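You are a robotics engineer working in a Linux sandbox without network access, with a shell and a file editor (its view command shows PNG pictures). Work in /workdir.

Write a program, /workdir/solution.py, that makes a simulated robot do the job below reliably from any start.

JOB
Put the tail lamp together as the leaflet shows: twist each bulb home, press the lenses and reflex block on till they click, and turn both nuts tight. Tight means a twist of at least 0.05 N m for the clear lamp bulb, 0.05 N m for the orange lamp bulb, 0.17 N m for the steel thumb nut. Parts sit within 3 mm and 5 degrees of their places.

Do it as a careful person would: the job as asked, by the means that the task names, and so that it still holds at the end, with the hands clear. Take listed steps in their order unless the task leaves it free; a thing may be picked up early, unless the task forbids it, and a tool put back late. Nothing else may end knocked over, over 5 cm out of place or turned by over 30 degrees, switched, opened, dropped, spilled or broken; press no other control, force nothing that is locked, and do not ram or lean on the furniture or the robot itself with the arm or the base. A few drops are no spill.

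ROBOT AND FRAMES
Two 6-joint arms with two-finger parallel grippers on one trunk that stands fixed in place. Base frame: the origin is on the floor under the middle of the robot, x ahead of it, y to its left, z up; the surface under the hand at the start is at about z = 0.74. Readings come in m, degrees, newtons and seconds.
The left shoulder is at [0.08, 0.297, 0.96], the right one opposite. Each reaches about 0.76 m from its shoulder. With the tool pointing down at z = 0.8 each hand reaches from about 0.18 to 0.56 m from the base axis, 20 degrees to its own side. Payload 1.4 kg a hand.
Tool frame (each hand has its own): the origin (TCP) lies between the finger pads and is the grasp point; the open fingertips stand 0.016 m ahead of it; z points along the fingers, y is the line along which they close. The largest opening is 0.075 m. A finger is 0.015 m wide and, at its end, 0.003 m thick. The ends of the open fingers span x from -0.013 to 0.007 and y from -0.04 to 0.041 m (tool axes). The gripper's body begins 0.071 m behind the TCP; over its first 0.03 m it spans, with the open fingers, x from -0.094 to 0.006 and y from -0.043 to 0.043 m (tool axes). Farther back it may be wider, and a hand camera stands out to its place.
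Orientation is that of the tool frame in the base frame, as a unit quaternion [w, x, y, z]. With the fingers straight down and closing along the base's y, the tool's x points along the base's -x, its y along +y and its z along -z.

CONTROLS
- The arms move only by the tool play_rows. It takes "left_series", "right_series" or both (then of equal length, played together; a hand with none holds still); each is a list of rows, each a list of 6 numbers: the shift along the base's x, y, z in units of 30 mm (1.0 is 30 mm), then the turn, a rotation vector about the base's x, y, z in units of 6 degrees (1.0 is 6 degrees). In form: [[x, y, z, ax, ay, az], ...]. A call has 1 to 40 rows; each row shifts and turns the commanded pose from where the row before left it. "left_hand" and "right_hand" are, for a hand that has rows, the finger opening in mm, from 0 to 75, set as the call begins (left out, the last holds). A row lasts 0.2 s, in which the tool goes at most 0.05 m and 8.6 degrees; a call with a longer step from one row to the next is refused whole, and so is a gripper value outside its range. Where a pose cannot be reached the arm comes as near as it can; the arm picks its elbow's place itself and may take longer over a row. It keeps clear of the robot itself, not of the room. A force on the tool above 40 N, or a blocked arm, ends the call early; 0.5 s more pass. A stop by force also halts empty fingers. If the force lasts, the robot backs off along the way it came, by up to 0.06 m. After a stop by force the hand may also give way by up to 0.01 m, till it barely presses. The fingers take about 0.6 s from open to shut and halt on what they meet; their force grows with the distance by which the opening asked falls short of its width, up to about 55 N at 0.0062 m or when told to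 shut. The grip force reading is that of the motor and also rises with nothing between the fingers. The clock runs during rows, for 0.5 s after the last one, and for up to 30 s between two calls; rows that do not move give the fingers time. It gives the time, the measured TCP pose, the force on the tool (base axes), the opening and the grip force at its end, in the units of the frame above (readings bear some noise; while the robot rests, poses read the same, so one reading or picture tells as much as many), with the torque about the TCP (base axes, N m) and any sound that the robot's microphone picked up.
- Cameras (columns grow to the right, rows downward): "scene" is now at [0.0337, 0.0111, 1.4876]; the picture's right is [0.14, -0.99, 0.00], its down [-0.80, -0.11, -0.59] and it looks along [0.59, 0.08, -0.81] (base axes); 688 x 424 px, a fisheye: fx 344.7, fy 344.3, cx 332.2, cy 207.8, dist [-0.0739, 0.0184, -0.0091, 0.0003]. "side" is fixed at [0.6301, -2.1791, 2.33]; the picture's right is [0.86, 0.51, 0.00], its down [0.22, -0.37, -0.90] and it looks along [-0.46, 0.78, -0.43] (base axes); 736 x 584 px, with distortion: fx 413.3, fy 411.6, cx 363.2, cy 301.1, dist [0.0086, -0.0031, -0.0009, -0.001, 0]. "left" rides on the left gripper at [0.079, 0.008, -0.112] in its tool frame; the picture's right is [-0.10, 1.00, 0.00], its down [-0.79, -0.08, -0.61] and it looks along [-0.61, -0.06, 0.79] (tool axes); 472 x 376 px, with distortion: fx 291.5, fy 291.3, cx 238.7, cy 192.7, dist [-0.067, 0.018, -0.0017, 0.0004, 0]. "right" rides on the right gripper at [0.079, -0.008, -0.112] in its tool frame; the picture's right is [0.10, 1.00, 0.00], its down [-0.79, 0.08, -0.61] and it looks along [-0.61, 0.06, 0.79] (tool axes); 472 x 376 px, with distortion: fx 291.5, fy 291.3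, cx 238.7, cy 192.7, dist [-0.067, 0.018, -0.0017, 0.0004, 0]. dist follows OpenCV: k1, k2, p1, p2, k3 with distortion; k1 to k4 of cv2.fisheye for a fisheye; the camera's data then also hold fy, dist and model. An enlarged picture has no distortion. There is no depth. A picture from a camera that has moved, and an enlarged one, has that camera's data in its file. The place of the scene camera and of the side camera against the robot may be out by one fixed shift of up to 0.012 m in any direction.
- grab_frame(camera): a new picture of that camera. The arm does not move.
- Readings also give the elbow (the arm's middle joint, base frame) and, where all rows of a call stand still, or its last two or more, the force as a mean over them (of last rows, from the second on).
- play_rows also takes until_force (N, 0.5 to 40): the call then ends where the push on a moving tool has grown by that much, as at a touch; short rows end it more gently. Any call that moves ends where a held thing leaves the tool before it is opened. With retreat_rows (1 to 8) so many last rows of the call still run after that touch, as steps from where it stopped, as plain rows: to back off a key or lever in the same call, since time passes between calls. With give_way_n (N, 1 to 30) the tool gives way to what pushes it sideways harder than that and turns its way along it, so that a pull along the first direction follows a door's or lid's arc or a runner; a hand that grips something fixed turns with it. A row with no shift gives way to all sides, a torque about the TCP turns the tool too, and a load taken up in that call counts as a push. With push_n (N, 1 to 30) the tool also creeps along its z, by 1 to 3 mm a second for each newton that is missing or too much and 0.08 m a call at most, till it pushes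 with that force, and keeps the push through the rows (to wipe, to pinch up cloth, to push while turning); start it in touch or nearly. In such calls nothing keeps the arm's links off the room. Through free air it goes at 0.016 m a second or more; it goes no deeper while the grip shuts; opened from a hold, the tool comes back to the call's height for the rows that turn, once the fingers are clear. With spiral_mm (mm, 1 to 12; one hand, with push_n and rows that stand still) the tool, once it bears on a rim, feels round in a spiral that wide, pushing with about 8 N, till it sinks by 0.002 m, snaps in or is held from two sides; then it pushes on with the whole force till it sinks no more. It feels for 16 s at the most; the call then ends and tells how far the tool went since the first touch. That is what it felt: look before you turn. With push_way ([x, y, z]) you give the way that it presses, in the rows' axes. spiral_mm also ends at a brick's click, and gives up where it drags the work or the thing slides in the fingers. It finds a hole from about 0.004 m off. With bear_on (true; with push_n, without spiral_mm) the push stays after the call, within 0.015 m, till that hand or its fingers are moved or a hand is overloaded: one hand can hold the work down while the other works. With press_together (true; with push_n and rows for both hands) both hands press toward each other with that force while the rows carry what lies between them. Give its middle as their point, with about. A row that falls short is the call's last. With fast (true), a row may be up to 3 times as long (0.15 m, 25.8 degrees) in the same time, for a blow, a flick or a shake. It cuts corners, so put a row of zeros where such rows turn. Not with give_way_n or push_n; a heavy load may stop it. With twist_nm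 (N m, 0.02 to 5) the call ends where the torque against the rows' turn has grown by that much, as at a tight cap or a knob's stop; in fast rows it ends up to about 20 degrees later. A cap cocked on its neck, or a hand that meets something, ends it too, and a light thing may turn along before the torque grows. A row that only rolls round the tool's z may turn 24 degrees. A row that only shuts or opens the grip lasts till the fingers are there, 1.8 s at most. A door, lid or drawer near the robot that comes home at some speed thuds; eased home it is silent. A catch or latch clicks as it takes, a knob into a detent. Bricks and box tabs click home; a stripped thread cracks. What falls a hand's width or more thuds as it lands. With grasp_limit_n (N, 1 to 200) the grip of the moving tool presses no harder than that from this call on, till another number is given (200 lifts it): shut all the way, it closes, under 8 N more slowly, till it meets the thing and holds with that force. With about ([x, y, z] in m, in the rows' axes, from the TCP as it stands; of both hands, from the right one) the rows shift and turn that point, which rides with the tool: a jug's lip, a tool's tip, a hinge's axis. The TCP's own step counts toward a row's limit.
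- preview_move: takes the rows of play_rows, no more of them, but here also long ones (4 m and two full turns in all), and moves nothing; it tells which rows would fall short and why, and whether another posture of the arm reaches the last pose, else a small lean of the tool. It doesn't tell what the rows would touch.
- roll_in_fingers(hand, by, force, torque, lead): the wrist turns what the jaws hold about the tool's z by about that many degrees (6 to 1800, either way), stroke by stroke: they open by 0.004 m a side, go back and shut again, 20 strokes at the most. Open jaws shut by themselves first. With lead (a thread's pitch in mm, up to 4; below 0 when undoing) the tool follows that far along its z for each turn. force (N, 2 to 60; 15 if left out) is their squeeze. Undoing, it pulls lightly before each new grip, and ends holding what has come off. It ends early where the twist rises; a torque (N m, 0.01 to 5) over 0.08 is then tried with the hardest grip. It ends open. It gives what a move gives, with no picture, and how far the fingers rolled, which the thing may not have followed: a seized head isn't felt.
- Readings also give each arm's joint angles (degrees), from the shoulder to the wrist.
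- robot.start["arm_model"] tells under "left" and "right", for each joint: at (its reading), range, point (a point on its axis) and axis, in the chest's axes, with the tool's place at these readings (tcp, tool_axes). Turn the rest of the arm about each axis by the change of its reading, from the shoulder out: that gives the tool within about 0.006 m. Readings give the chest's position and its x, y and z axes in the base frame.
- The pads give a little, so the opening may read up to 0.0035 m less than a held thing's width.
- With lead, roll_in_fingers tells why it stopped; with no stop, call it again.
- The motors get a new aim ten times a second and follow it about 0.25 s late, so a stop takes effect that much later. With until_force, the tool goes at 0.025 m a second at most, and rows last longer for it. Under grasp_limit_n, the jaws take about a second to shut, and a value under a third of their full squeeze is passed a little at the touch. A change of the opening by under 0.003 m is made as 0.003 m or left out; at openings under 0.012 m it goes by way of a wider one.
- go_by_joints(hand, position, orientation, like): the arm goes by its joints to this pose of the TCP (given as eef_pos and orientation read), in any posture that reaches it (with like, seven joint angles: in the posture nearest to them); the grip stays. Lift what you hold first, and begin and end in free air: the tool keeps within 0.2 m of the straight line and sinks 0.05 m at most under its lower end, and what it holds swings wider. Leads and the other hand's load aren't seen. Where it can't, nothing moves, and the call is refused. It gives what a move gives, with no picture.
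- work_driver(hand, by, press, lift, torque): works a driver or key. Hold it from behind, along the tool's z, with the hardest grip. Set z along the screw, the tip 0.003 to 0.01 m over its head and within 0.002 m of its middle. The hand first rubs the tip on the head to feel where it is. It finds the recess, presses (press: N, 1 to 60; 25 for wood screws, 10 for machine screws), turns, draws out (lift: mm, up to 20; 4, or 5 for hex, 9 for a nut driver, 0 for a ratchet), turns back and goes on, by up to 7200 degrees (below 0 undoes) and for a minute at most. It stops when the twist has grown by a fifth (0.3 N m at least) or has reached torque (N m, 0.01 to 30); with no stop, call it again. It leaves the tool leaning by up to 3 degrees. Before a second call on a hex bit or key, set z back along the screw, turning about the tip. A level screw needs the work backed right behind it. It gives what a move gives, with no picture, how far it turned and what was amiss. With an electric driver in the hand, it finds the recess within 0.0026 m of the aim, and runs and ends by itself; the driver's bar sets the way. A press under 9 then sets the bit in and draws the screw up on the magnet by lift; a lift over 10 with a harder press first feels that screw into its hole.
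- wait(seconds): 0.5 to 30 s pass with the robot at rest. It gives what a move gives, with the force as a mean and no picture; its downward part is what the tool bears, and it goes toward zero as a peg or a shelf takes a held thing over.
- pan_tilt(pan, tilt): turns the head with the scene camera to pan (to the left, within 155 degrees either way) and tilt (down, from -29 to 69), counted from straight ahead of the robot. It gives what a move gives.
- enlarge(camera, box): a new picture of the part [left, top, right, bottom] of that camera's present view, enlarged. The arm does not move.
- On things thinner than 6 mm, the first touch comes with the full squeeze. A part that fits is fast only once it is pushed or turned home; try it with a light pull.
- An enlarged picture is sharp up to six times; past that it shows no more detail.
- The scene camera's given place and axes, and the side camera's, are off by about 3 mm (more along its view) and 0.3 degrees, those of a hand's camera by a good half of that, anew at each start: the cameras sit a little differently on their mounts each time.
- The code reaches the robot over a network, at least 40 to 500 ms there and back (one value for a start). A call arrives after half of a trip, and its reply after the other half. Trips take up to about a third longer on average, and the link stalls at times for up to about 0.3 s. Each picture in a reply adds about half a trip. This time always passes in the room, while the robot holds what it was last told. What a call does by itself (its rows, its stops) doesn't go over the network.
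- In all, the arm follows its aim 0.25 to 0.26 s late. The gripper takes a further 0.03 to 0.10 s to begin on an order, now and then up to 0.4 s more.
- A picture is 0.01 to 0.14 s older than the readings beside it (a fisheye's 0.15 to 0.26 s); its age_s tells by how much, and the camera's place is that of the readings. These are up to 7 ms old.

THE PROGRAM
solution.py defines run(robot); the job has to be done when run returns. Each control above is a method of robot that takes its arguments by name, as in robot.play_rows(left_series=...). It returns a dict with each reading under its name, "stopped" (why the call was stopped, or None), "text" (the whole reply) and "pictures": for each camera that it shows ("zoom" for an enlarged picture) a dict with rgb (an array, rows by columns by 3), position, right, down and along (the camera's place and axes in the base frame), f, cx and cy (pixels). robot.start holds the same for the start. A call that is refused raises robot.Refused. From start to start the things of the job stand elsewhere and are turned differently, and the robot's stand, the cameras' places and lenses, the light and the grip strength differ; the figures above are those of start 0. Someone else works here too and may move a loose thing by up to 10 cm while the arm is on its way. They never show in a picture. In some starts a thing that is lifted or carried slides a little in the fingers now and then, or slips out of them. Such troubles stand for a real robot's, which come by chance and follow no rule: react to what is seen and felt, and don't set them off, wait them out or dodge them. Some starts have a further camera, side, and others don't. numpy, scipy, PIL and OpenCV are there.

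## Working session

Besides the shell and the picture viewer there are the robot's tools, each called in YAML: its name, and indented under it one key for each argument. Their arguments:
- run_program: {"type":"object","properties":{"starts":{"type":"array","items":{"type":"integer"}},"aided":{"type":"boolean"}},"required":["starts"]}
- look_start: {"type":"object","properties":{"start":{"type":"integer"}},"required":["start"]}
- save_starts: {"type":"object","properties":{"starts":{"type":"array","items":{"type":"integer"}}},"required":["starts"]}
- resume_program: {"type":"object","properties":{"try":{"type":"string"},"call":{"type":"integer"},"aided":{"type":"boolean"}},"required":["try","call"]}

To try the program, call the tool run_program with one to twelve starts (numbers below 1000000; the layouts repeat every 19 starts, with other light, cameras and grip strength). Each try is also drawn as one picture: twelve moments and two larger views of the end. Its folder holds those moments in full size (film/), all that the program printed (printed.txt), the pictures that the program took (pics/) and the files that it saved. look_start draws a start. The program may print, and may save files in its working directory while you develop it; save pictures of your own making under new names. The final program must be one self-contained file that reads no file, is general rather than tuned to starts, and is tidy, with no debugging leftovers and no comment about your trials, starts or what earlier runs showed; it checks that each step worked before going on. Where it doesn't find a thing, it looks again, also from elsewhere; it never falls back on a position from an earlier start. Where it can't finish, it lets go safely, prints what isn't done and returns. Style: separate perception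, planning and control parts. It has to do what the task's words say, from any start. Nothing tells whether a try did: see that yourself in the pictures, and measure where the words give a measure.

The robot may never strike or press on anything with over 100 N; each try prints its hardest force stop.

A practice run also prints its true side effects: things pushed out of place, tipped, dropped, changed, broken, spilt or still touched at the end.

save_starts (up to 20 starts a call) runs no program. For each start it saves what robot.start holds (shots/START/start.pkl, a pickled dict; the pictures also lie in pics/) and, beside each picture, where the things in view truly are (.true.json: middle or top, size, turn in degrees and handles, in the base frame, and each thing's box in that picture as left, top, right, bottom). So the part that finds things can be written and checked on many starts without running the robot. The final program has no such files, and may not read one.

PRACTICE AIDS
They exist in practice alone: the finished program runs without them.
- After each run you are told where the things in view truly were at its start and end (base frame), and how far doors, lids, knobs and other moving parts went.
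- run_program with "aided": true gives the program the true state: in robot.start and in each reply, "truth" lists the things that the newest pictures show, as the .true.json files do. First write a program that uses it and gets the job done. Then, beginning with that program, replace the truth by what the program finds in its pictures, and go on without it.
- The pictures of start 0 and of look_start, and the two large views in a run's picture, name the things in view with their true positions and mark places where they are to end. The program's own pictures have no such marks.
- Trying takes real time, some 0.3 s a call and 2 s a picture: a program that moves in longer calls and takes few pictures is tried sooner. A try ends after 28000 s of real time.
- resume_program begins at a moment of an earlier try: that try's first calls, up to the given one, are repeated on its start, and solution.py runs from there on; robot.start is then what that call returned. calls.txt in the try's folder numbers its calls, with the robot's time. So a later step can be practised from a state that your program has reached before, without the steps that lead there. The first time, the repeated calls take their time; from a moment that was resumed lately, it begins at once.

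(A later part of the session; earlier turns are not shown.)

```bash
cd /workdir; cat runs/007*/log.txt | tr -s ' ' | cut -c1-260
```

```text
 locate 10 [-0.4 -0.8 -1.3] [-2.3 0. 1.7] sup 0.87 sur 1.6
 locate 12 [-0.6 0.9 -1.1] [-0.3 0. 0.1] sup 0.86 sur 1.8
settle1 13 12.7 d [0.8 0.3 0.7] [ 0.4 0. -0.2] cmd [-2.3 -1.7 -2.3] F [-0.4, -1.1, 1.0] [0.04, 0.02, -0.02] op 68.0 0.0
settle1 15 14.9 d [-0.6 -0.3 0.8] [-0. 0.1 0.2] cmd [-1.5 -1. -1.8] F [3.1, -0.8, -0.4] [0.08, 0.1, -0.03] op 68.0 0.1
grip 16 17.7 d [-1.8 -0.6 -0.6] [-0.2 0.2 0.3] cmd [-0.2 -0.7 -0.4] F [0.1, -0.1, 1.5] [-0.01, 0.03, -0.01] op 48.5 15.5
lift 17 18.9 d [-1.9 1. 37.4] [ 0. 0.6 -0. ] cmd [ 1.9 -1. 2.6] F [-0.6, -0.1, -1.8] [-0.03, 0.01, 0.03] op 48.5 15.7
 inhand 18 [ 1.5 0.5 -0.9] [ 0.1 -0.5 0. ] sup 0.92 ('reflector', [0.334, 0.273, 0.789], 128.0, 0, {'foot_top_z': [0.777, 0.801]})
 locate 21 [-0.7 -1.6 0.8] [0.1 0.4 0.1] sup 0.87 sur 2.3
 locate 23 [-0.2 -0.6 0.2] [-0.1 0.3 -0.2] sup 0.85 sur 2.6
 inhand 24 [ 0. -0. 0.] [-0. 0. -0.] sup 0.93 ('reflector', [0.458, 0.051, 0.801], 102.0, 1, {'foot_top_z': [0.789, 0.813]})
settle5 29 28.6 d [ 0.1 0. -0.7] [-0.2 -0.1 0.1] cmd [-0.3 -2.6 -1. ] F [-1.8, 1.3, 0.2] [0.02, 0.01, 0.0] op 48.5 15.5
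down 30 29.4 d [ 0.5 -0.8 12.9] [-0.1 -0.1 -0.1] cmd [-0.7 -1.8 -2.3] F [-0.9, 0.4, 0.2] [-0.01, 0.03, -0.01] op 48.5 15.0
down 31 30.3 d [ 1.5 -1.8 8.4] [-0.3 -0.1 0. ] cmd [-1.7 -0.8 -2.8] F [6.1, -3.7, -0.6] [0.05, 0.08, -0.07] op 48.5 15.8
down 32 31.1 d [ 1.7 -1.6 3.5] [-0.3 -0.1 0. ] cmd [-1.9 -0.9 -2.9] F [0.5, -0.3, 0.4] [0.02, 0.05, -0.03] op 48.5 15.6
down 33 31.9 d [ 1.6 -1.5 -1. ] [-0.3 -0.1 0. ] cmd [-1.7 -1. -3.4] F [-0.4, -0.9, 1.1] [0.04, 0.01, -0.04] op 48.5 15.2
down 34 32.7 d [ 1.7 -1.8 -1.6] [-0.3 -0.1 0. ] cmd [-1.8 -0.7 -7.8] F [-4.4, 4.9, 3.9] [-0.07, 0.0, -0.08] op 48.5 15.7
down 35 33.5 d [ 1.8 -1.7 -1.7] [-0.3 -0.2 0.1] cmd [ -1.9 -0.8 -12.7] F [-0.1, 1.1, 6.3] [0.05, -0.02, -0.01] op 48.5 15.3
('reflector', [0.458, 0.048, 0.769], 102.0, 0, {'foot_top_z': [0.758, 0.781]})
```

```bash
cd /workdir && ls && ls src exp dev runs && wc -l src/*.py exp/*.py && cat exp/base1.py exp/e5.py
```

```text
dev
exp
pics
runs
shots
solution.py
src
start0
view
dev:
armfit.py
build.py
bundle.py
fit0.pkl
fit0.py
fit1.pkl
layouts.py
mont.py
montage0.py
pshapes.py
reach.py
rect.py

exp:
base0.py
base1.py
e1.py
e2.py
e3.py
e4.py
e5.py

runs:
002_start3
003_start0
004_start3
005_start18
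006_start3
006_start5
007_start18

src:
a_geometry.py
b_shapes.py
c_parts.py
d_vision.py
h_arm.py
  148 src/a_geometry.py
  168 src/b_shapes.py
  116 src/c_parts.py
  172 src/d_vision.py
  153 src/h_arm.py
   55 exp/base0.py
  118 exp/base1.py
   34 exp/e1.py
   27 exp/e2.py
   32 exp/e3.py
   32 exp/e4.py
   50 exp/e5.py
 1105 total
import os, time, pickle, json
np.set_printoptions(precision=1,suppress=True,linewidth=220)
LOG=open('log.txt','w')
def log(*a): print(*a,file=LOG,flush=True)
DOWN=np.diag([-1.,1,-1])
class Link:
    def __init__(self,robot): self.robot=robot; self.readings=dict(robot.start); self.n=0; self.extra=''
    def call(self,name,**kw):
        r=getattr(self.robot,name)(**kw); self.n+=1
        self.readings.update({k:v for k,v in r.items() if k!='pictures'})
        ex={k:v for k,v in r.items() if k not in self.robot.start and 'joints allow' not in k and k not in('truth','taken') and 'mean force' not in k and 'times' not in k}
        if ex or r['stopped']: log('   !!',self.n,r['stopped'],ex)
        return r
def cam_frame(p):
    U,_,V=np.linalg.svd(np.stack([p['right'],p['down'],p['along']],1)); return pose(p['position'],U@V)
def rawproj(p,F,P):
    x,y,z=carry(inverse(F),P); rr=np.hypot(x,y); k=p['dist']
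    if p['model']=='fisheye':
        th=np.arctan2(rr,z); t=th*(1+k[0]*th**2+k[1]*th**4+k[2]*th**6+k[3]*th**8)
    else:
        th=rr/z; t=th*(1+k[0]*th**2+k[1]*th**4)
    return p['cx']+p['f']*t*x/rr,p['cy']+p['fy']*t*y/rr
class X:
    def __init__(self,robot):
        self.link=Link(robot); self.arms={s:Arm(self.link,s) for s in SIDES}
        self.lens={c:{k:v for k,v in p.items()} for c,p in robot.start['pictures'].items()}
        self.mount={s:inverse(self.arms[s].read)@cam_frame(self.lens[s]) for s in SIDES}
        for a in self.arms.values(): self.park(a)
        self.link.call('pan_tilt',pan=0,tilt=55); g=self.link.call('grab_frame',camera='scene')
        self.head=cam_frame(g['pictures']['scene']); tr=g['truth']; tr=tr['things'] if isinstance(tr,dict) else tr
        self.things=[]
        for x in tr:
            k=x['name'].split()[-1]; t=Thing(k,SHAPES[k],pose([*x['centre'][:2],.74],turn(EZ*x['yaw']*DEG))); t.name=x['name']; self.things.append(t)
        self.plate=pl=self.things[0]
        sv=[self.scene(pl.position+[0,y,0],190) for y in (-.3,0,.3)]
        f=align(sv,[t for t in self.things if t.kind!='bulb'],[],pl.position,spread(.008,.4*DEG))
        self.head=inverse(f.motion)@self.head
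        for v in sv: v.frame=self.head
        self.rack=Thing('rack',SHAPES['rack'],pl.frame@pose([0,-.105,0])); self.things.append(self.rack)
        for t in self.things:
            oth=[o for o in self.things if o is not t and o.kind not in('bulb','rack')]; c=[t.frame]
            if t.kind=='bulb': c=[pose(t.position+[0,0,.0107],turn(EZ*a*DEG)@turn(EY*80*DEG))@pose([0,0,-.024]) for a in range(0,360,30)]
            if t.kind=='rack': c=[t.frame@pose([a,b,0]) for a in np.arange(-.08,.09,.02) for b in (-.012,.012)]
            v=[min(sv,key=lambda v:np.abs(v.project(t.position)[0]-344).max())]
            fs=[(align(v,[t.at(F)],oth,t.position,spread([.002,.002,1e-5] if t.kind!='rack' else [.01,.01,1e-5],[1e-5,1e-5,10*DEG if t.kind=='bulb' else 2*DEG])),F) for F in c]
            f,F=max(fs,key=lambda a:a[0].support()); t.frame=f.motion@F
    def kind(self,k): return [t for t in self.things if t.kind==k]
    def park(self,a): self.jmove(a,pose([.25,.52*a.kinematics.mirror,.95],turn(EZ*a.kinematics.mirror*45*DEG)@DOWN))
    def pic(self,cam,F,P,w):
        p=self.lens[cam]; H,W=p['rgb'].shape[:2]
        if P is None: box=[0,0,W,H]
        else:
            u,v=rawproj(p,F,P); h=w if cam=='scene' else w*376/472
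            u=np.clip(u,w/2,W-w/2); v=np.clip(v,h/2,H-h/2); box=[int(u-w/2),int(v-h/2),int(u+w/2),int(v+h/2)]
        g=self.link.call('enlarge',camera=cam,box=box); self.truth=g.get('truth') or []
        return View(g['pictures']['zoom'],F)
    def tr(self,P,k=None):
        t=self.truth['things'] if isinstance(self.truth,dict) else self.truth
        t=[x for x in t if k is None or x['name'].endswith(k)]
        if not t: return None
        x=min(t,key=lambda x:np.linalg.norm(np.array(x['centre'])-P)); return x['name'][-9:],x['centre'],x['yaw'],x['tilt'],{a:b for a,b in x.items() if a not in('name','centre','yaw','tilt','size','box')}
    def scene(self,P,w=110): return self.pic('scene',self.head,P,w)
    def hand(self,a,P=None,w=200): return self.pic(a.side,a.tool@self.mount[a.side],P,w)
    def screens(self,a):
        h=a.hand(); h[2]=Thing('hand',PALM0,h[2].frame,.002)
        return h+([a.held.at(a.tool@a.grip)] if a.held else [])
    def locate(self,a,only=None):
        v=self.hand(a); T=a.tool; prior=a.calibration.doubt(a.read)
        f=align([v],only or [t for t in self.things if t is not a.held],self.screens(a)+([t for t in self.things if t not in only and t is not a.held] if only else []),T[:3,3],prior)
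        a.calibration.learn(a.read,inverse(f.motion)@T,f.information/30)
        v.frame=a.tool@self.mount[a.side]
        log('  locate',self.link.n,f.step[:3]*1e3,f.step[3:]/DEG,'sup %.2f sur %.1f'%(f.support(),f.surprise)); return v
    def inhand(self,a,w=220):
        c=carry(a.tool@a.grip,(a.held.shape.solids[-1].low+a.held.shape.solids[-1].high)/2)
        v=self.hand(a,c,w); t=a.held.at(a.tool@a.grip)
        f=align([v],[t],self.screens(a)[:3],a.tool[:3,3],spread(.002,[2*DEG,4*DEG,2*DEG],a.tool[:3,:3]))
        a.grip=inverse(a.tool)@f.motion@t.frame; a.held.frame=a.tool@a.grip
        log('  inhand',self.link.n,f.step[:3]*1e3,f.step[3:]/DEG,'sup %.2f'%f.support(),self.tr(c,a.held.kind))
    def jmove(self,a,G,**kw):
        q0=a.solve(a.calibration.true_pose(a.command))[0]; q1,room=a.solve(G); assert room>0,(q1/DEG,room/DEG)
        n=int(np.abs(q1-q0).max()/DEG/6)+1
        a.follow([a.forward(q0+(q1-q0)*t) for t in np.linspace(0,1,n+1)[1:]],**kw)
    def tool(self,a,P,psi,th,g=(0,0,0),absolute=False):
        P=np.array(P); az=0 if absolute else np.arctan2(P[1]-a.kinematics.root[1],P[0]-.06)
        return pose(P,turn(EZ*(az+psi*DEG))@turn(-EY*th*DEG)@DOWN)@pose(-np.array(g)*MM)
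    def settle(self,a,G,tol=.0006,tz=.001,n=8,pt=None):
        for i in range(n):
            d,w=difference(G,a.tool)
            e=d if pt is None else carry(G,pt)-carry(a.tool,pt)
            if np.hypot(*e[:2])<tol and abs(e[2])<tz and np.linalg.norm(w)<1*DEG: break
            a.nudge(d*.7,w*.7)
        self.show(a,'settle%d'%i,G)
    def show(self,a,tag,G):
        d,w=difference(a.tool,G); K=a.kinematics; q=K.solve(a.read)[0]
        log(tag,self.link.n,self.link.readings['clock'],'d',d*1e3,w/DEG,'cmd',difference(a.command,a.read)[0]*1e3,'F',a.reading('ft_force'),a.reading('wrist_torque'),'op %.1f'%(a.opening*1e3),a.reading('gripper_force'))
        DATA.append((K.solve(a.command)[0]-q,K.jacobian(q).T@np.r_[a.reading('ft_force'),a.reading('wrist_torque')]))
    def pick(self,a,t,G,op,force):
        self.jmove(a,shifted(a.tool,EZ*max(0,.87-a.tool[2,3]))); self.jmove(a,shifted(G,EZ*(.87-G[2,3])),opening=op); self.locate(a)
        a.follow([shifted(G,EZ*.035)]); self.locate(a); self.settle(a,shifted(G,EZ*.035),.0015,.004)
        a.nudge(-EZ*.033,stride=.01); self.settle(a,G,.001)
        a.play([],opening=0,pause=5,grasp_limit_n=force); self.show(a,'grip',G)
        a.held=t; a.grip=inverse(a.tool)@t.frame
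        a.follow([shifted(G,EZ*.04)],stride=.015); self.show(a,'lift',G); self.inhand(a,300 if t.kind=='lens' else 200)
        self.jmove(a,shifted(a.tool,EZ*(.88-a.tool[2,3])))
    def release(self,a,op,up=.06):
        a.held.frame=a.tool@a.grip; a.held=None
        a.play([],opening=op,pause=2); a.follow([shifted(a.tool,EZ*up)],stride=.015)
    def save(self):
        l=self.link.robot; self.link.robot=None; pickle.dump(dict(things=[(t.kind,t.frame) for t in self.things],head=self.head,mount=self.mount,lens=self.lens,arms={s:(a.command,a.calibration.state,a.calibration.covariance,a.calibration.seen_at,a.grip,self.things.index(a.held) if a.held else None) for s,a in self.arms.items()}),open('state%d.pkl'%self.link.n,'wb')); self.link.robot=l; log('SAVED',self.link.n)
    @staticmethod
    def load(robot,f):
        S=pickle.load(open(f,'rb')); x=X.__new__(X); x.link=Link(robot); x.link.call('wait',seconds=.5); x.link.robot.start.update(x.link.readings); x.arms={s:Arm(x.link,s) for s in SIDES}
        x.things=[Thing(k,SHAPES[k],F) for k,F in S['things']]; x.plate=x.things[0]; x.rack=x.things[-1]; x.head=S['head']; x.mount=S['mount']; x.lens=S['lens']
        for s,a in x.arms.items():
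            a.command,a.calibration.state,a.calibration.covariance,a.calibration.seen_at,a.grip,h=S['arms'][s]; a.held=None if h is None else x.things[h]
        return x
DATA=[]
PALM0=bare_shape(box_corners((-98, 7), (-46, 46), (-95, -60)))
def insert(x,a,seat,entry,tries=4,lift=.05):
    """seat: goal frame of held; entry: height above seat where contact begins"""
    t=a.held
    def goal(h):
        F=a.tool@a.grip
        if t.kind in('lens','block'): S=seat
        else:
            z=F[:3,2]; S=pose(seat[:3,3],turn(unit(np.cross(z,EZ))*angle_between(z,EZ))@F[:3,:3])
        return shifted(S,EZ*h)@inverse(a.grip)
    x.locate(a,[x.plate]); a.follow([goal(entry+.012)],stride=.015); x.locate(a,[x.plate]); x.inhand(a,300 if t.kind=='lens' else 200)
    for k in range(tries):
        G=goal(0)
        x.settle(a,shifted(G,EZ*(entry+.002)),.0005,.0012,pt=a.grip[:3,3])
        for i in range(3):
            a.nudge(-EZ*.005); x.show(a,'down',G)
        if a.tool[2,3]<G[2,3]+entry-.002: break
        x.locate(a,[x.plate]); x.inhand(a,300 if t.kind=='lens' else 200); x.show(a,'stuck',goal(0))
        a.follow([shifted(G,EZ*(entry+.005))])
    return G
def run(robot):
    x=X(robot); L=x.arms['left']; R=x.arms['right']; P=x.plate.frame
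    t=x.kind('reflector')[1]
    x.pick(L,t,x.tool(L,t.position+[0,0,.020],0,15,(-2,0,6)),.068,15)
    seat=P@pose([BAYS[0]*MM,0,BOSS_TOP*MM])
    x.jmove(L,x.tool(L,seat[:3,3]+[0,0,.09],0,15,(-2,0,6)))
    G=insert(x,L,seat,.0153)
    for i in range(3): L.nudge(-EZ*.005); x.show(L,'down',G)
    x.release(L,.06); x.hand(L,seat[:3,3]); log(x.tr(seat[:3,3],'reflector'))
    # nut
    t=x.kind('nut')[0]
    x.pick(L,t,x.tool(L,t.position+[0,0,.010],0,5,(-1,0,9)),.045,20)
    seat=P@pose([STUDS[0]*MM,0,(PLATE_TOP+RIM_TOP)*MM])
    x.jmove(L,x.tool(L,seat[:3,3]+[0,0,.07],60,5,(-1,0,9)))
    G=insert(x,L,seat,.014); x.inhand(L); x.save()
    c=(L.tool@L.grip)[:3,3]
    for i in range(6):
        L.play([turned(L.command,-EZ*k*7*DEG,L.read[:3,3]) for k in (1,2,3)]); x.show(L,'turn',G)
    x.inhand(L)
    x.release(L,.04); x.hand(L,seat[:3,3]); log(x.tr(seat[:3,3],'nut'),x.tr(seat[:3,3],'plate'))
    x.jmove(L,shifted(L.tool,EZ*.05)); x.park(L)
    # lens
    t=x.kind('lens')[1]; az=heading(t.frame)/DEG
    x.pick(R,t,x.tool(R,t.position+[0,0,.045],az,10,(-2,0,4),True),.075,30)
    seat=P@pose([BAYS[3]*MM,0,PLATE_TOP*MM],turn(EZ*np.pi))
    x.jmove(R,shifted(seat,EZ*.07)@inverse(R.grip))
    G=insert(x,R,seat,.0052); x.inhand(R,300); x.save()
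    for i in range(8): R.nudge(-EZ*.01); x.show(R,'press',G)
    x.inhand(R,300); R.follow([G]); x.show(R,'relax',G)
    x.release(R,.07); x.hand(R,seat[:3,3],300); log(x.tr(seat[:3,3],'lens'),x.tr(seat[:3,3],'plate'))
    pickle.dump(DATA,open('data.pkl','wb'))
```

```bash
cd /workdir && cat src/a_geometry.py src/b_shapes.py src/c_parts.py
```

```text
import itertools
from dataclasses import dataclass, field

import cv2
import numpy as np
from scipy import ndimage
from scipy.spatial import ConvexHull
from scipy.spatial.transform import Rotation

# =============================================================================
# Geometry: poses are 4 x 4 matrices, lengths are in metres, angles in radians
# =============================================================================

MM = 0.001
DEG = np.pi / 180
EX, EY, EZ = np.eye(3)
SIDES = ("left", "right")


def unit(vector):
    return np.asarray(vector, float) / max(np.linalg.norm(vector), 1e-12)


def turn(vector):
    """Rotation matrix of a rotation vector."""
    return cv2.Rodrigues(np.asarray(vector, float))[0]


def turn_vector(matrix):
    return Rotation.from_matrix(matrix).as_rotvec()


def pose(position=(0, 0, 0), rotation=None):
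    result = np.eye(4)
    result[:3, 3] = position
    if rotation is not None:
        result[:3, :3] = rotation
    return result


def inverse(frame):
    return pose(-frame[:3, :3].T @ frame[:3, 3], frame[:3, :3].T)


def carry(frame, points):
    """Points of a frame, given in that frame's parent."""
    return np.asarray(points, float) @ frame[:3, :3].T + frame[:3, 3]


def shifted(frame, shift):
    return pose(frame[:3, 3] + shift, frame[:3, :3])


def turned(frame, vector, centre=None):
    """The frame turned by a rotation vector about a point (by default its origin)."""
    centre = frame[:3, 3] if centre is None else centre
    rotation = turn(vector)
    return pose(centre + rotation @ (frame[:3, 3] - centre), rotation @ frame[:3, :3])


def difference(goal, frame):
    """Shift and rotation vector that lead from a frame to a goal."""
    return goal[:3, 3] - frame[:3, 3], turn_vector(goal[:3, :3] @ frame[:3, :3].T)


def heading(frame):
    return np.arctan2(frame[1, 0], frame[0, 0])


def wrap(angle, period=2 * np.pi):
    return (angle + period / 2) % period - period / 2


def angle_between(first, second):
    return np.arccos(np.clip(unit(first) @ unit(second), -1, 1))


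class Kinematics:
    """Closed-form model of an arm. Joints: yaw, shoulder, elbow, pitch, swing, roll."""

    OUTSET, UPPER, FORE, WRIST = 0.02, 0.264, 0.25225, 0.074
    FORE_BEND = -13.76 * DEG
    TOOL = np.array([0.044, 0.0, 0.1663])
    LOW = np.array([-140.0, -86, 12, -87, -86, -116]) * DEG
    HIGH = np.array([140.0, 116, 172, 87, 86, 116]) * DEG

    def __init__(self, side):
        self.mirror = 1.0 if side == "left" else -1.0
        self.root = np.array([0.06, 0.3 * self.mirror, 0.96])

    def from_reading(self, angles):
        yaw, shoulder, _, elbow, pitch, swing, roll = np.asarray(angles) * DEG
        return np.array([-self.mirror * yaw, shoulder, elbow, pitch,
                         self.mirror * (swing - np.pi / 2), -self.mirror * roll])

    def chain(self, joints):
        """Tool pose, and a point and the axis of each joint."""
        yaw, shoulder, elbow, pitch, swing, roll = joints
        out = np.array([np.cos(yaw), np.sin(yaw), 0.0])
        across = np.array([-out[1], out[0], 0.0])

        def ray(angle):
            return np.sin(angle) * out + np.cos(angle) * EZ

        lead = ray(shoulder + elbow + pitch)
        hinge = ray(shoulder + elbow + pitch + np.pi / 2)
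        points = np.cumsum([self.root, self.OUTSET * out, self.UPPER * ray(shoulder),
                            self.FORE * ray(shoulder + elbow + self.FORE_BEND),
                            self.WRIST * lead, np.zeros(3)], axis=0)
        z = np.cos(swing) * lead + np.sin(swing) * across
        level = np.cos(swing) * across - np.sin(swing) * lead
        rotation = np.stack([np.cos(roll) * hinge + np.sin(roll) * level,
                             np.cos(roll) * level - np.sin(roll) * hinge, z], axis=1)
        axes = np.array([EZ, across, across, across, -hinge, z])
        return pose(points[5] + rotation @ self.TOOL, rotation), points, axes

    def forward(self, joints):
        return self.chain(joints)[0]

    def jacobian(self, joints):
        tool, points, axes = self.chain(joints)
        return np.hstack([np.cross(axes, tool[:3, 3] - points), axes]).T

    def solve(self, tools, offsets=0.0):
        """Joints for one pose or a stack of poses, and their room to the limits (below 0: unreachable).

        offsets tells by how much the joints stand beyond their readings."""
        rotation = tools[..., :3, :3]
        x, z = rotation[..., 0], rotation[..., 2]
        wrist = tools[..., :3, 3] - rotation @ self.TOOL - self.root
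        yaw = np.arctan2(wrist[..., 1], wrist[..., 0])
        cos, sin = np.cos(yaw), np.sin(yaw)
        swing = np.arcsin(np.clip(z[..., 1] * cos - z[..., 0] * sin, -1, 1))
        lead = np.arctan2(z[..., 0] * cos + z[..., 1] * sin, z[..., 2]) % (2 * np.pi)
        hinge = np.stack([np.cos(lead) * cos, np.cos(lead) * sin, -np.sin(lead)], axis=-1)
        roll = np.arctan2(-np.sum(rotation[..., 1] * hinge, -1), np.sum(x * hinge, -1))
        out = np.hypot(wrist[..., 0], wrist[..., 1]) - self.OUTSET - self.WRIST * np.sin(lead)
        up = wrist[..., 2] - self.WRIST * np.cos(lead)
        span = np.hypot(out, up)
        bend = np.arccos(np.clip((span ** 2 - self.UPPER ** 2 - self.FORE ** 2)
                                 / (2 * self.UPPER * self.FORE), -1, 1))
        shoulder = np.arctan2(out, up) - np.arctan2(self.FORE * np.sin(bend),
                                                    self.UPPER + self.FORE * np.cos(bend))
        elbow = bend - self.FORE_BEND
        joints = np.stack([yaw, shoulder, elbow, lead - shoulder - elbow, swing, roll], axis=-1)
        room = np.minimum(joints - offsets - self.LOW, self.HIGH - joints + offsets).min(axis=-1)
        stretch = np.minimum(self.UPPER + self.FORE - span, 0) * 10
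        return joints, np.minimum(room, (bend - 20 * DEG) / 2 + stretch)
# =============================================================================
# Shapes: edges for the cameras, convex solids for hiding and for collisions.
# Shapes are drawn in millimetres and kept in metres.
# =============================================================================


class Solid:
    """A convex body. One with an open top can be looked into from above."""

    def __init__(self, corners, open_top=False):
        hull = ConvexHull(np.asarray(corners, float) * MM)
        self.corners = hull.points[hull.vertices]
        self.triangles = hull.points[hull.simplices]
        planes = np.unique(hull.equations.round(7), axis=0)
        self.normals, self.offsets = planes[:, :3], planes[:, 3]
        self.low, self.high = self.corners.min(0), self.corners.max(0)
        self.open_top = open_top

    def distance(self, points):
        """A lower bound of each point's distance; below 0 inside."""
        faces = (points @ self.normals.T + self.offsets).max(-1)
        box = np.linalg.norm(np.maximum(np.maximum(self.low - points, points - self.high), 0), axis=-1)
        return np.where(faces > 0, np.maximum(faces, box), faces)

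    def hides(self, eye, points, swell):
        """Whether the body, swollen by so much, lies between the eye and each point."""
        hidden = np.zeros(len(points), bool)
        rays, middle = points - eye, (self.low + self.high) / 2 - eye
        share = np.clip(rays @ middle / np.sum(rays * rays, 1), 0, 1)
        radius = np.linalg.norm(self.high - self.low) / 2 + 2 * abs(swell)
        near = np.linalg.norm(rays * share[:, None] - middle, axis=1) < radius
        if not near.any():
            return hidden
        start = points[near] @ self.normals.T + self.offsets - swell
        slope = eye @ self.normals.T + self.offsets - swell - start
        cross = -start / np.where(slope == 0, 1e-12, slope)
        leaving = np.where(slope >= 0, cross, 1.0)
        entry = np.where(slope < 0, cross, 0.0).max(1).clip(0)
        blocked = entry < leaving.min(1)
        if self.open_top:
            blocked &= ~((entry == 0) & (self.normals[leaving.argmin(1), 2] > 0.99))
        hidden[near] = blocked
        return hidden

    def surface(self, spacing):
        """Points spread over the body's skin."""
        points = []
        for a, b, c in self.triangles:
            count = int(max(np.linalg.norm(b - a), np.linalg.norm(c - a)) / spacing * 2) + 1
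            u, v = np.triu_indices(count + 1)
            points.append(a + np.outer(u / count, b - a) + np.outer(1 - v / count, c - a))
        points = np.vstack([self.corners] + points)
        first = np.unique(np.round(points / spacing), axis=0, return_index=True)[1]
        return np.vstack([self.corners, points[first[first >= len(self.corners)]]])


def box_corners(x, y, z):
    return list(itertools.product(x, y, z))


def round_corners(profile, x=0.0, count=12):
    """Corners of a body of revolution about an upright axis; the profile lists (radius, height)."""
    angles = np.arange(count) * 2 * np.pi / count
    return [(x + r * np.cos(a), r * np.sin(a), z) for r, z in profile for a in angles]


class Shape:
    """Edges, outlines and solids of a rigid thing."""

    def __init__(self):
        self.edges = np.zeros((0, 15))      # middle, tangent, two face normals, fillet, weight, length
        self.profiles = np.zeros((0, 7))    # x, radius, height, outward and upward normal, weight, length
        self.solids = []

    def _add_edges(self, points, tangents, first, second, fillet, weight, step):
        tangents, first, second = (np.broadcast_to(v, points.shape) for v in (tangents, first, second))
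        middles = (points - fillet * (first + second)) * MM
        extras = np.tile([fillet * MM, weight, step * MM], (len(points), 1))
        self.edges = np.vstack([self.edges, np.hstack([middles, tangents, first, second, extras])])

    def line(self, start, end, first, second, fillet=0.0, weight=1.0, trim=1.5):
        """A straight edge between two faces with these normals."""
        start, way = np.asarray(start, float), np.subtract(end, start)
        lengths = np.arange(trim, np.linalg.norm(way) - trim, 1.0)
        self._add_edges(start + np.outer(lengths, unit(way)), unit(way), first, second, fillet, weight, 1.0)

    def ring(self, x, radius, height, outward=1.0, upward=1.0, fillet=0.0, weight=1.0):
        """A level round edge between a flat face and a wall; with outward 0 it is a mark on the face."""
        count = max(int(8 * radius), 40)
        angles = np.arange(count) * 2 * np.pi / count
        out = np.stack([np.cos(angles), np.sin(angles), 0 * angles], axis=1)
        self._add_edges(out * radius + [x, 0, height], np.cross(EZ, out), upward * EZ,
                        outward * out if outward else upward * EZ, fillet, weight, 2 * np.pi * radius / count)

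    def rectangle(self, x, half_x, half_y, height, outward=1.0, upward=1.0, **style):
        """Four level edges between a flat face and walls."""
        for normal, out, along in ((EX, half_x, half_y), (-EX, half_x, half_y),
                                   (EY, half_y, half_x), (-EY, half_y, half_x)):
            middle, way = normal * out + [x, 0, height], np.cross(EZ, normal) * along
            self.line(middle - way, middle + way, upward * EZ, outward * normal, **style)

    def block(self, x, half_x, half_y, bottom, top, fillet=0.0, weight=1.0, foot=0.4):
        """An upright box; foot weighs its lower edges."""
        self.rectangle(x, half_x, half_y, top, fillet=fillet, weight=weight)
        self.rectangle(x, half_x, half_y, bottom, upward=-1.0, weight=weight * foot)
        for a, b in itertools.product((-1, 1), repeat=2):
            self.line((x + a * half_x, b * half_y, bottom), (x + a * half_x, b * half_y, top),
                      a * EX, b * EY, fillet, weight)
        self.solids.append(Solid(box_corners((x - half_x, x + half_x), (-half_y, half_y), (bottom, top))))

    def lathe(self, x, profile, weight=1.0):
        """A smooth body of revolution; the profile lists (radius, height) from below."""
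        for start, end in zip(profile, profile[1:]):
            way = np.subtract(end, start)
            for length in np.arange(0.4, np.linalg.norm(way), 0.8):
                r, z = (start + unit(way) * length) * MM
                self.profiles = np.vstack([self.profiles, [x * MM, r, z, unit(way)[1], -unit(way)[0],
                                                           weight, 0.8 * MM]])
        self.solids.append(Solid(round_corners(profile, x, 10)))

    def contours(self, eye):
        """What an eye sees: points, normals of their planes of sight, weights and lengths."""
        middle, tangent, first, second = (self.edges[:, i:i + 3] for i in (0, 3, 6, 9))
        fillet, weight, length = self.edges[:, 12:].T
        sight = eye - middle
        sight /= np.linalg.norm(sight, axis=1, keepdims=True)
        facing = (np.sum(first * sight, 1) > 0.03).astype(int) + (np.sum(second * sight, 1) > 0.03)
        normal = np.cross(tangent, sight)
        sine = np.linalg.norm(normal, axis=1) + 1e-9
        normal *= (np.where(np.sum(normal * (first + second), 1) < 0, -1, 1) / sine)[:, None]
        points = middle + fillet[:, None] * np.where(facing[:, None] == 1, normal, (first + second) * 0.707)
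        weight = weight * np.where((facing == 2) & (fillet > 0), 0.5, 1.0)
        rows = [np.column_stack([points, normal, weight, length * sine])[facing > 0]]

        x, radius, height, outward, upward, weight, length = self.profiles.T
        cosine = (outward * radius - upward * (eye[2] - height)) / (outward * np.hypot(eye[0] - x, eye[1]) + 1e-12)
        for side in (-1, 1):
            angle = np.arctan2(eye[1], eye[0] - x) + side * np.arccos(np.clip(cosine, -1, 1))
            cos, sin = np.cos(angle), np.sin(angle)
            rows.append(np.column_stack([x + radius * cos, radius * sin, height, outward * cos, outward * sin,
                                         upward, weight, length])[np.abs(cosine) < 1])
        rows = np.vstack(rows)
        return rows[:, :3], rows[:, 3:6], rows[:, 6], rows[:, 7]


@dataclass(eq=False)
class Thing:
    """A shape at a place. swell is how much wider it may be than drawn, for what it hides."""
    kind: str
    shape: Shape
    frame: np.ndarray
    swell: float = 1 * MM

    @property
    def position(self):
        return self.frame[:3, 3]

    def at(self, frame):
        return Thing(self.kind, self.shape, frame, self.swell)

    def distance(self, points):
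        local = carry(inverse(self.frame), points)
        return np.min([solid.distance(local) for solid in self.shape.solids], axis=0)

    def hides(self, eye, points, swell):
        back = inverse(self.frame)
        eye, points = carry(back, eye), carry(back, points)
        return np.any([solid.hides(eye, points, swell) for solid in self.shape.solids], axis=0)
# The lamp, in millimetres. The plate's x runs from the STOP bay to the reflex block.
BAYS = (-112.0, -48.0, 16.0, 80.0)      # STOP, TURN, BACK, TAIL
BLOCK_BAY = 127.0
STUDS = (-168.3, 168.3)
PLATE_TOP, BOSS_TOP, SOCKET_TOP, STUD_TOP = 11.6, 16.8, 32.1, 37.0
RIM_TOP = 11.5
GLASS_MIDDLE = 34.3
RACK_HOLES, RACK_TOP = (-66.0, -22.0, 22.0, 66.0), 13.3


def plate_shape():
    shape = Shape()
    shape.block(0, 183.0, 38.75, 4.0, PLATE_TOP, fillet=1.0, foot=0.2)
    shape.rectangle(0, 183.7, 39.5, 0, upward=-1.0, weight=0.4)
    for x in BAYS:
        shape.block(x, 26.1, 26.1, PLATE_TOP, BOSS_TOP, fillet=1.0, foot=1.0)
        shape.lathe(x, [(10.1, BOSS_TOP), (10.1, SOCKET_TOP)], weight=0.4)
        shape.ring(x, 10.1, SOCKET_TOP, fillet=0.3, weight=0.6)
        shape.ring(x, 7.7, SOCKET_TOP, outward=-1.0, fillet=0.3, weight=1.5)
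    shape.block(BLOCK_BAY, 9.15, 26.1, PLATE_TOP, BOSS_TOP, fillet=1.0, foot=1.0)
    for x in STUDS:
        shape.lathe(x, [(2.4, PLATE_TOP), (2.4, STUD_TOP)], weight=0.5)
    return shape


def rim_shape():
    shape = Shape()
    shape.rectangle(0, 182.8, 38.75, RIM_TOP, fillet=0.7, trim=6)
    shape.rectangle(0, 182.8, 38.75, 0, upward=-1.0, weight=0.4, trim=6)
    windows = [(x, 29.9) for x in BAYS] + [(BLOCK_BAY, 12.9)]
    for x, half in windows:
        shape.rectangle(x, half, 29.9, RIM_TOP, outward=-1.0, fillet=0.7)
        shape.rectangle(x, half, 29.9, 0, outward=-1.0, upward=-1.0, weight=0.4)
    for x in STUDS:
        shape.ring(x, 3.4, RIM_TOP, outward=-1.0)
    ends = [-183] + [x + side * half for x, half in windows for side in (-1, 1)] + [183]
    shape.solids += [Solid(box_corners(x, (-39, 39), (0, RIM_TOP))) for x in zip(ends[::2], ends[1::2])]
    shape.solids += [Solid(box_corners((-183, 183), (30 * side, 39 * side), (0, RIM_TOP))) for side in (-1, 1)]
    return shape


def reflector_shape():
    shape = Shape()
    shape.ring(0, 25.0, 22.6)
    shape.ring(0, 23.7, 22.6, outward=0, weight=0.5)
    shape.ring(0, 10.8, 6.0, outward=0, weight=1.5)
    shape.solids.append(Solid(round_corners([(14, 0), (21, 9), (25, 18), (25, 22.6)]), open_top=True))
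    return shape


def bulb_shape():
    shape = Shape()
    shape.lathe(0, [(7.35, 0), (7.35, 17.8)])
    shape.ring(0, 7.35, 0, upward=-1.0, fillet=0.8)
    shape.ring(0, 7.35, 17.8, upward=0.0)
    dome = [(12.5 * np.cos(a), GLASS_MIDDLE + 13.6 * np.sin(a)) for a in np.linspace(0, 1.5, 6)]
    shape.lathe(0, [(7.35, 17.8), (11.6, 28.8)] + dome)
    return shape


def nut_shape():
    shape = Shape()
    for height, upward in ((15.6, 1.0), (0.0, -1.0)):
        shape.ring(0, 10.8, height, upward=upward, weight=1.0 if height else 0.2)
        shape.ring(0, 3.2, height, outward=0, upward=upward, weight=2.0)
    shape.lathe(0, [(10.8, 0), (10.8, 15.6)], weight=0.3)
    return shape


def box_shape(half_x, half_y, top):
    shape = Shape()
    shape.block(0, half_x, half_y, 0, top, fillet=1.0)
    return shape


def rack_shape():
    shape = Shape()
    shape.block(0, 85.0, 14.7, 0, RACK_TOP)
    for x in RACK_HOLES:
        shape.ring(x, 8.15, RACK_TOP, outward=-1.0, weight=1.5)
    shape.solids += [Solid(box_corners((85 * side, 95 * side), (-15, 15), (0, 4))) for side in (-1, 1)]
    return shape


def bare_shape(*bodies):
    shape = Shape()
    shape.solids += [Solid(corners) for corners in bodies]
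    return shape


def finger_shape(side):
    """A finger in tool axes, with its pad at y = 0."""
    cuts = [(16, -4, 2.6), (6, -14, 3.6), (-9, -30, 7), (-37, -60, 18), (-57, -96, 25), (-71, -96, 25)]
    return bare_shape(*([corner for z, x, y in pair for corner in box_corners((x, 6.5), (0, side * y), (z,))]
                        for pair in zip(cuts, cuts[1:])))


def palm_shape(mirror):
    """The gripper's body, its motor, and the camera on its boom."""
    camera = carry(pose((87, 8 * mirror, -122), turn(-EY * 37.5 * DEG)), box_corners(*[(-13, 13)] * 3))
    return bare_shape(box_corners((-98, 7), (-46, 46), (-95, -60)), round_corners([(31, -95), (36, -200)], -44),
                      box_corners((-20, 80), (8 * mirror - 7, 8 * mirror + 7), (-128, -116)), camera)


SHAPES = {"plate": plate_shape(), "rim": rim_shape(), "rack": rack_shape(), "reflector": reflector_shape(),
          "bulb": bulb_shape(), "nut": nut_shape(), "lens": box_shape(28.8, 28.8, 57.7),
          "block": box_shape(11.8, 28.8, 26.0)}
FINGERS = {side: finger_shape(side) for side in (-1, 1)}
PALMS = {mirror: palm_shape(mirror) for mirror in (-1, 1)}
LINK = bare_shape(box_corners((-45, 45), (-45, 45), (-45, 305)))
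WRIST = bare_shape(box_corners((-75, 45), (-50, 50), (-40, 115)))


def hand_things(tool, opening, mirror):
    fingers = [Thing("hand", FINGERS[side], tool @ pose((0, side * opening / 2, 0)), 2 * MM) for side in (-1, 1)]
    return fingers + [Thing("hand", PALMS[mirror], tool, 2 * MM)]
```

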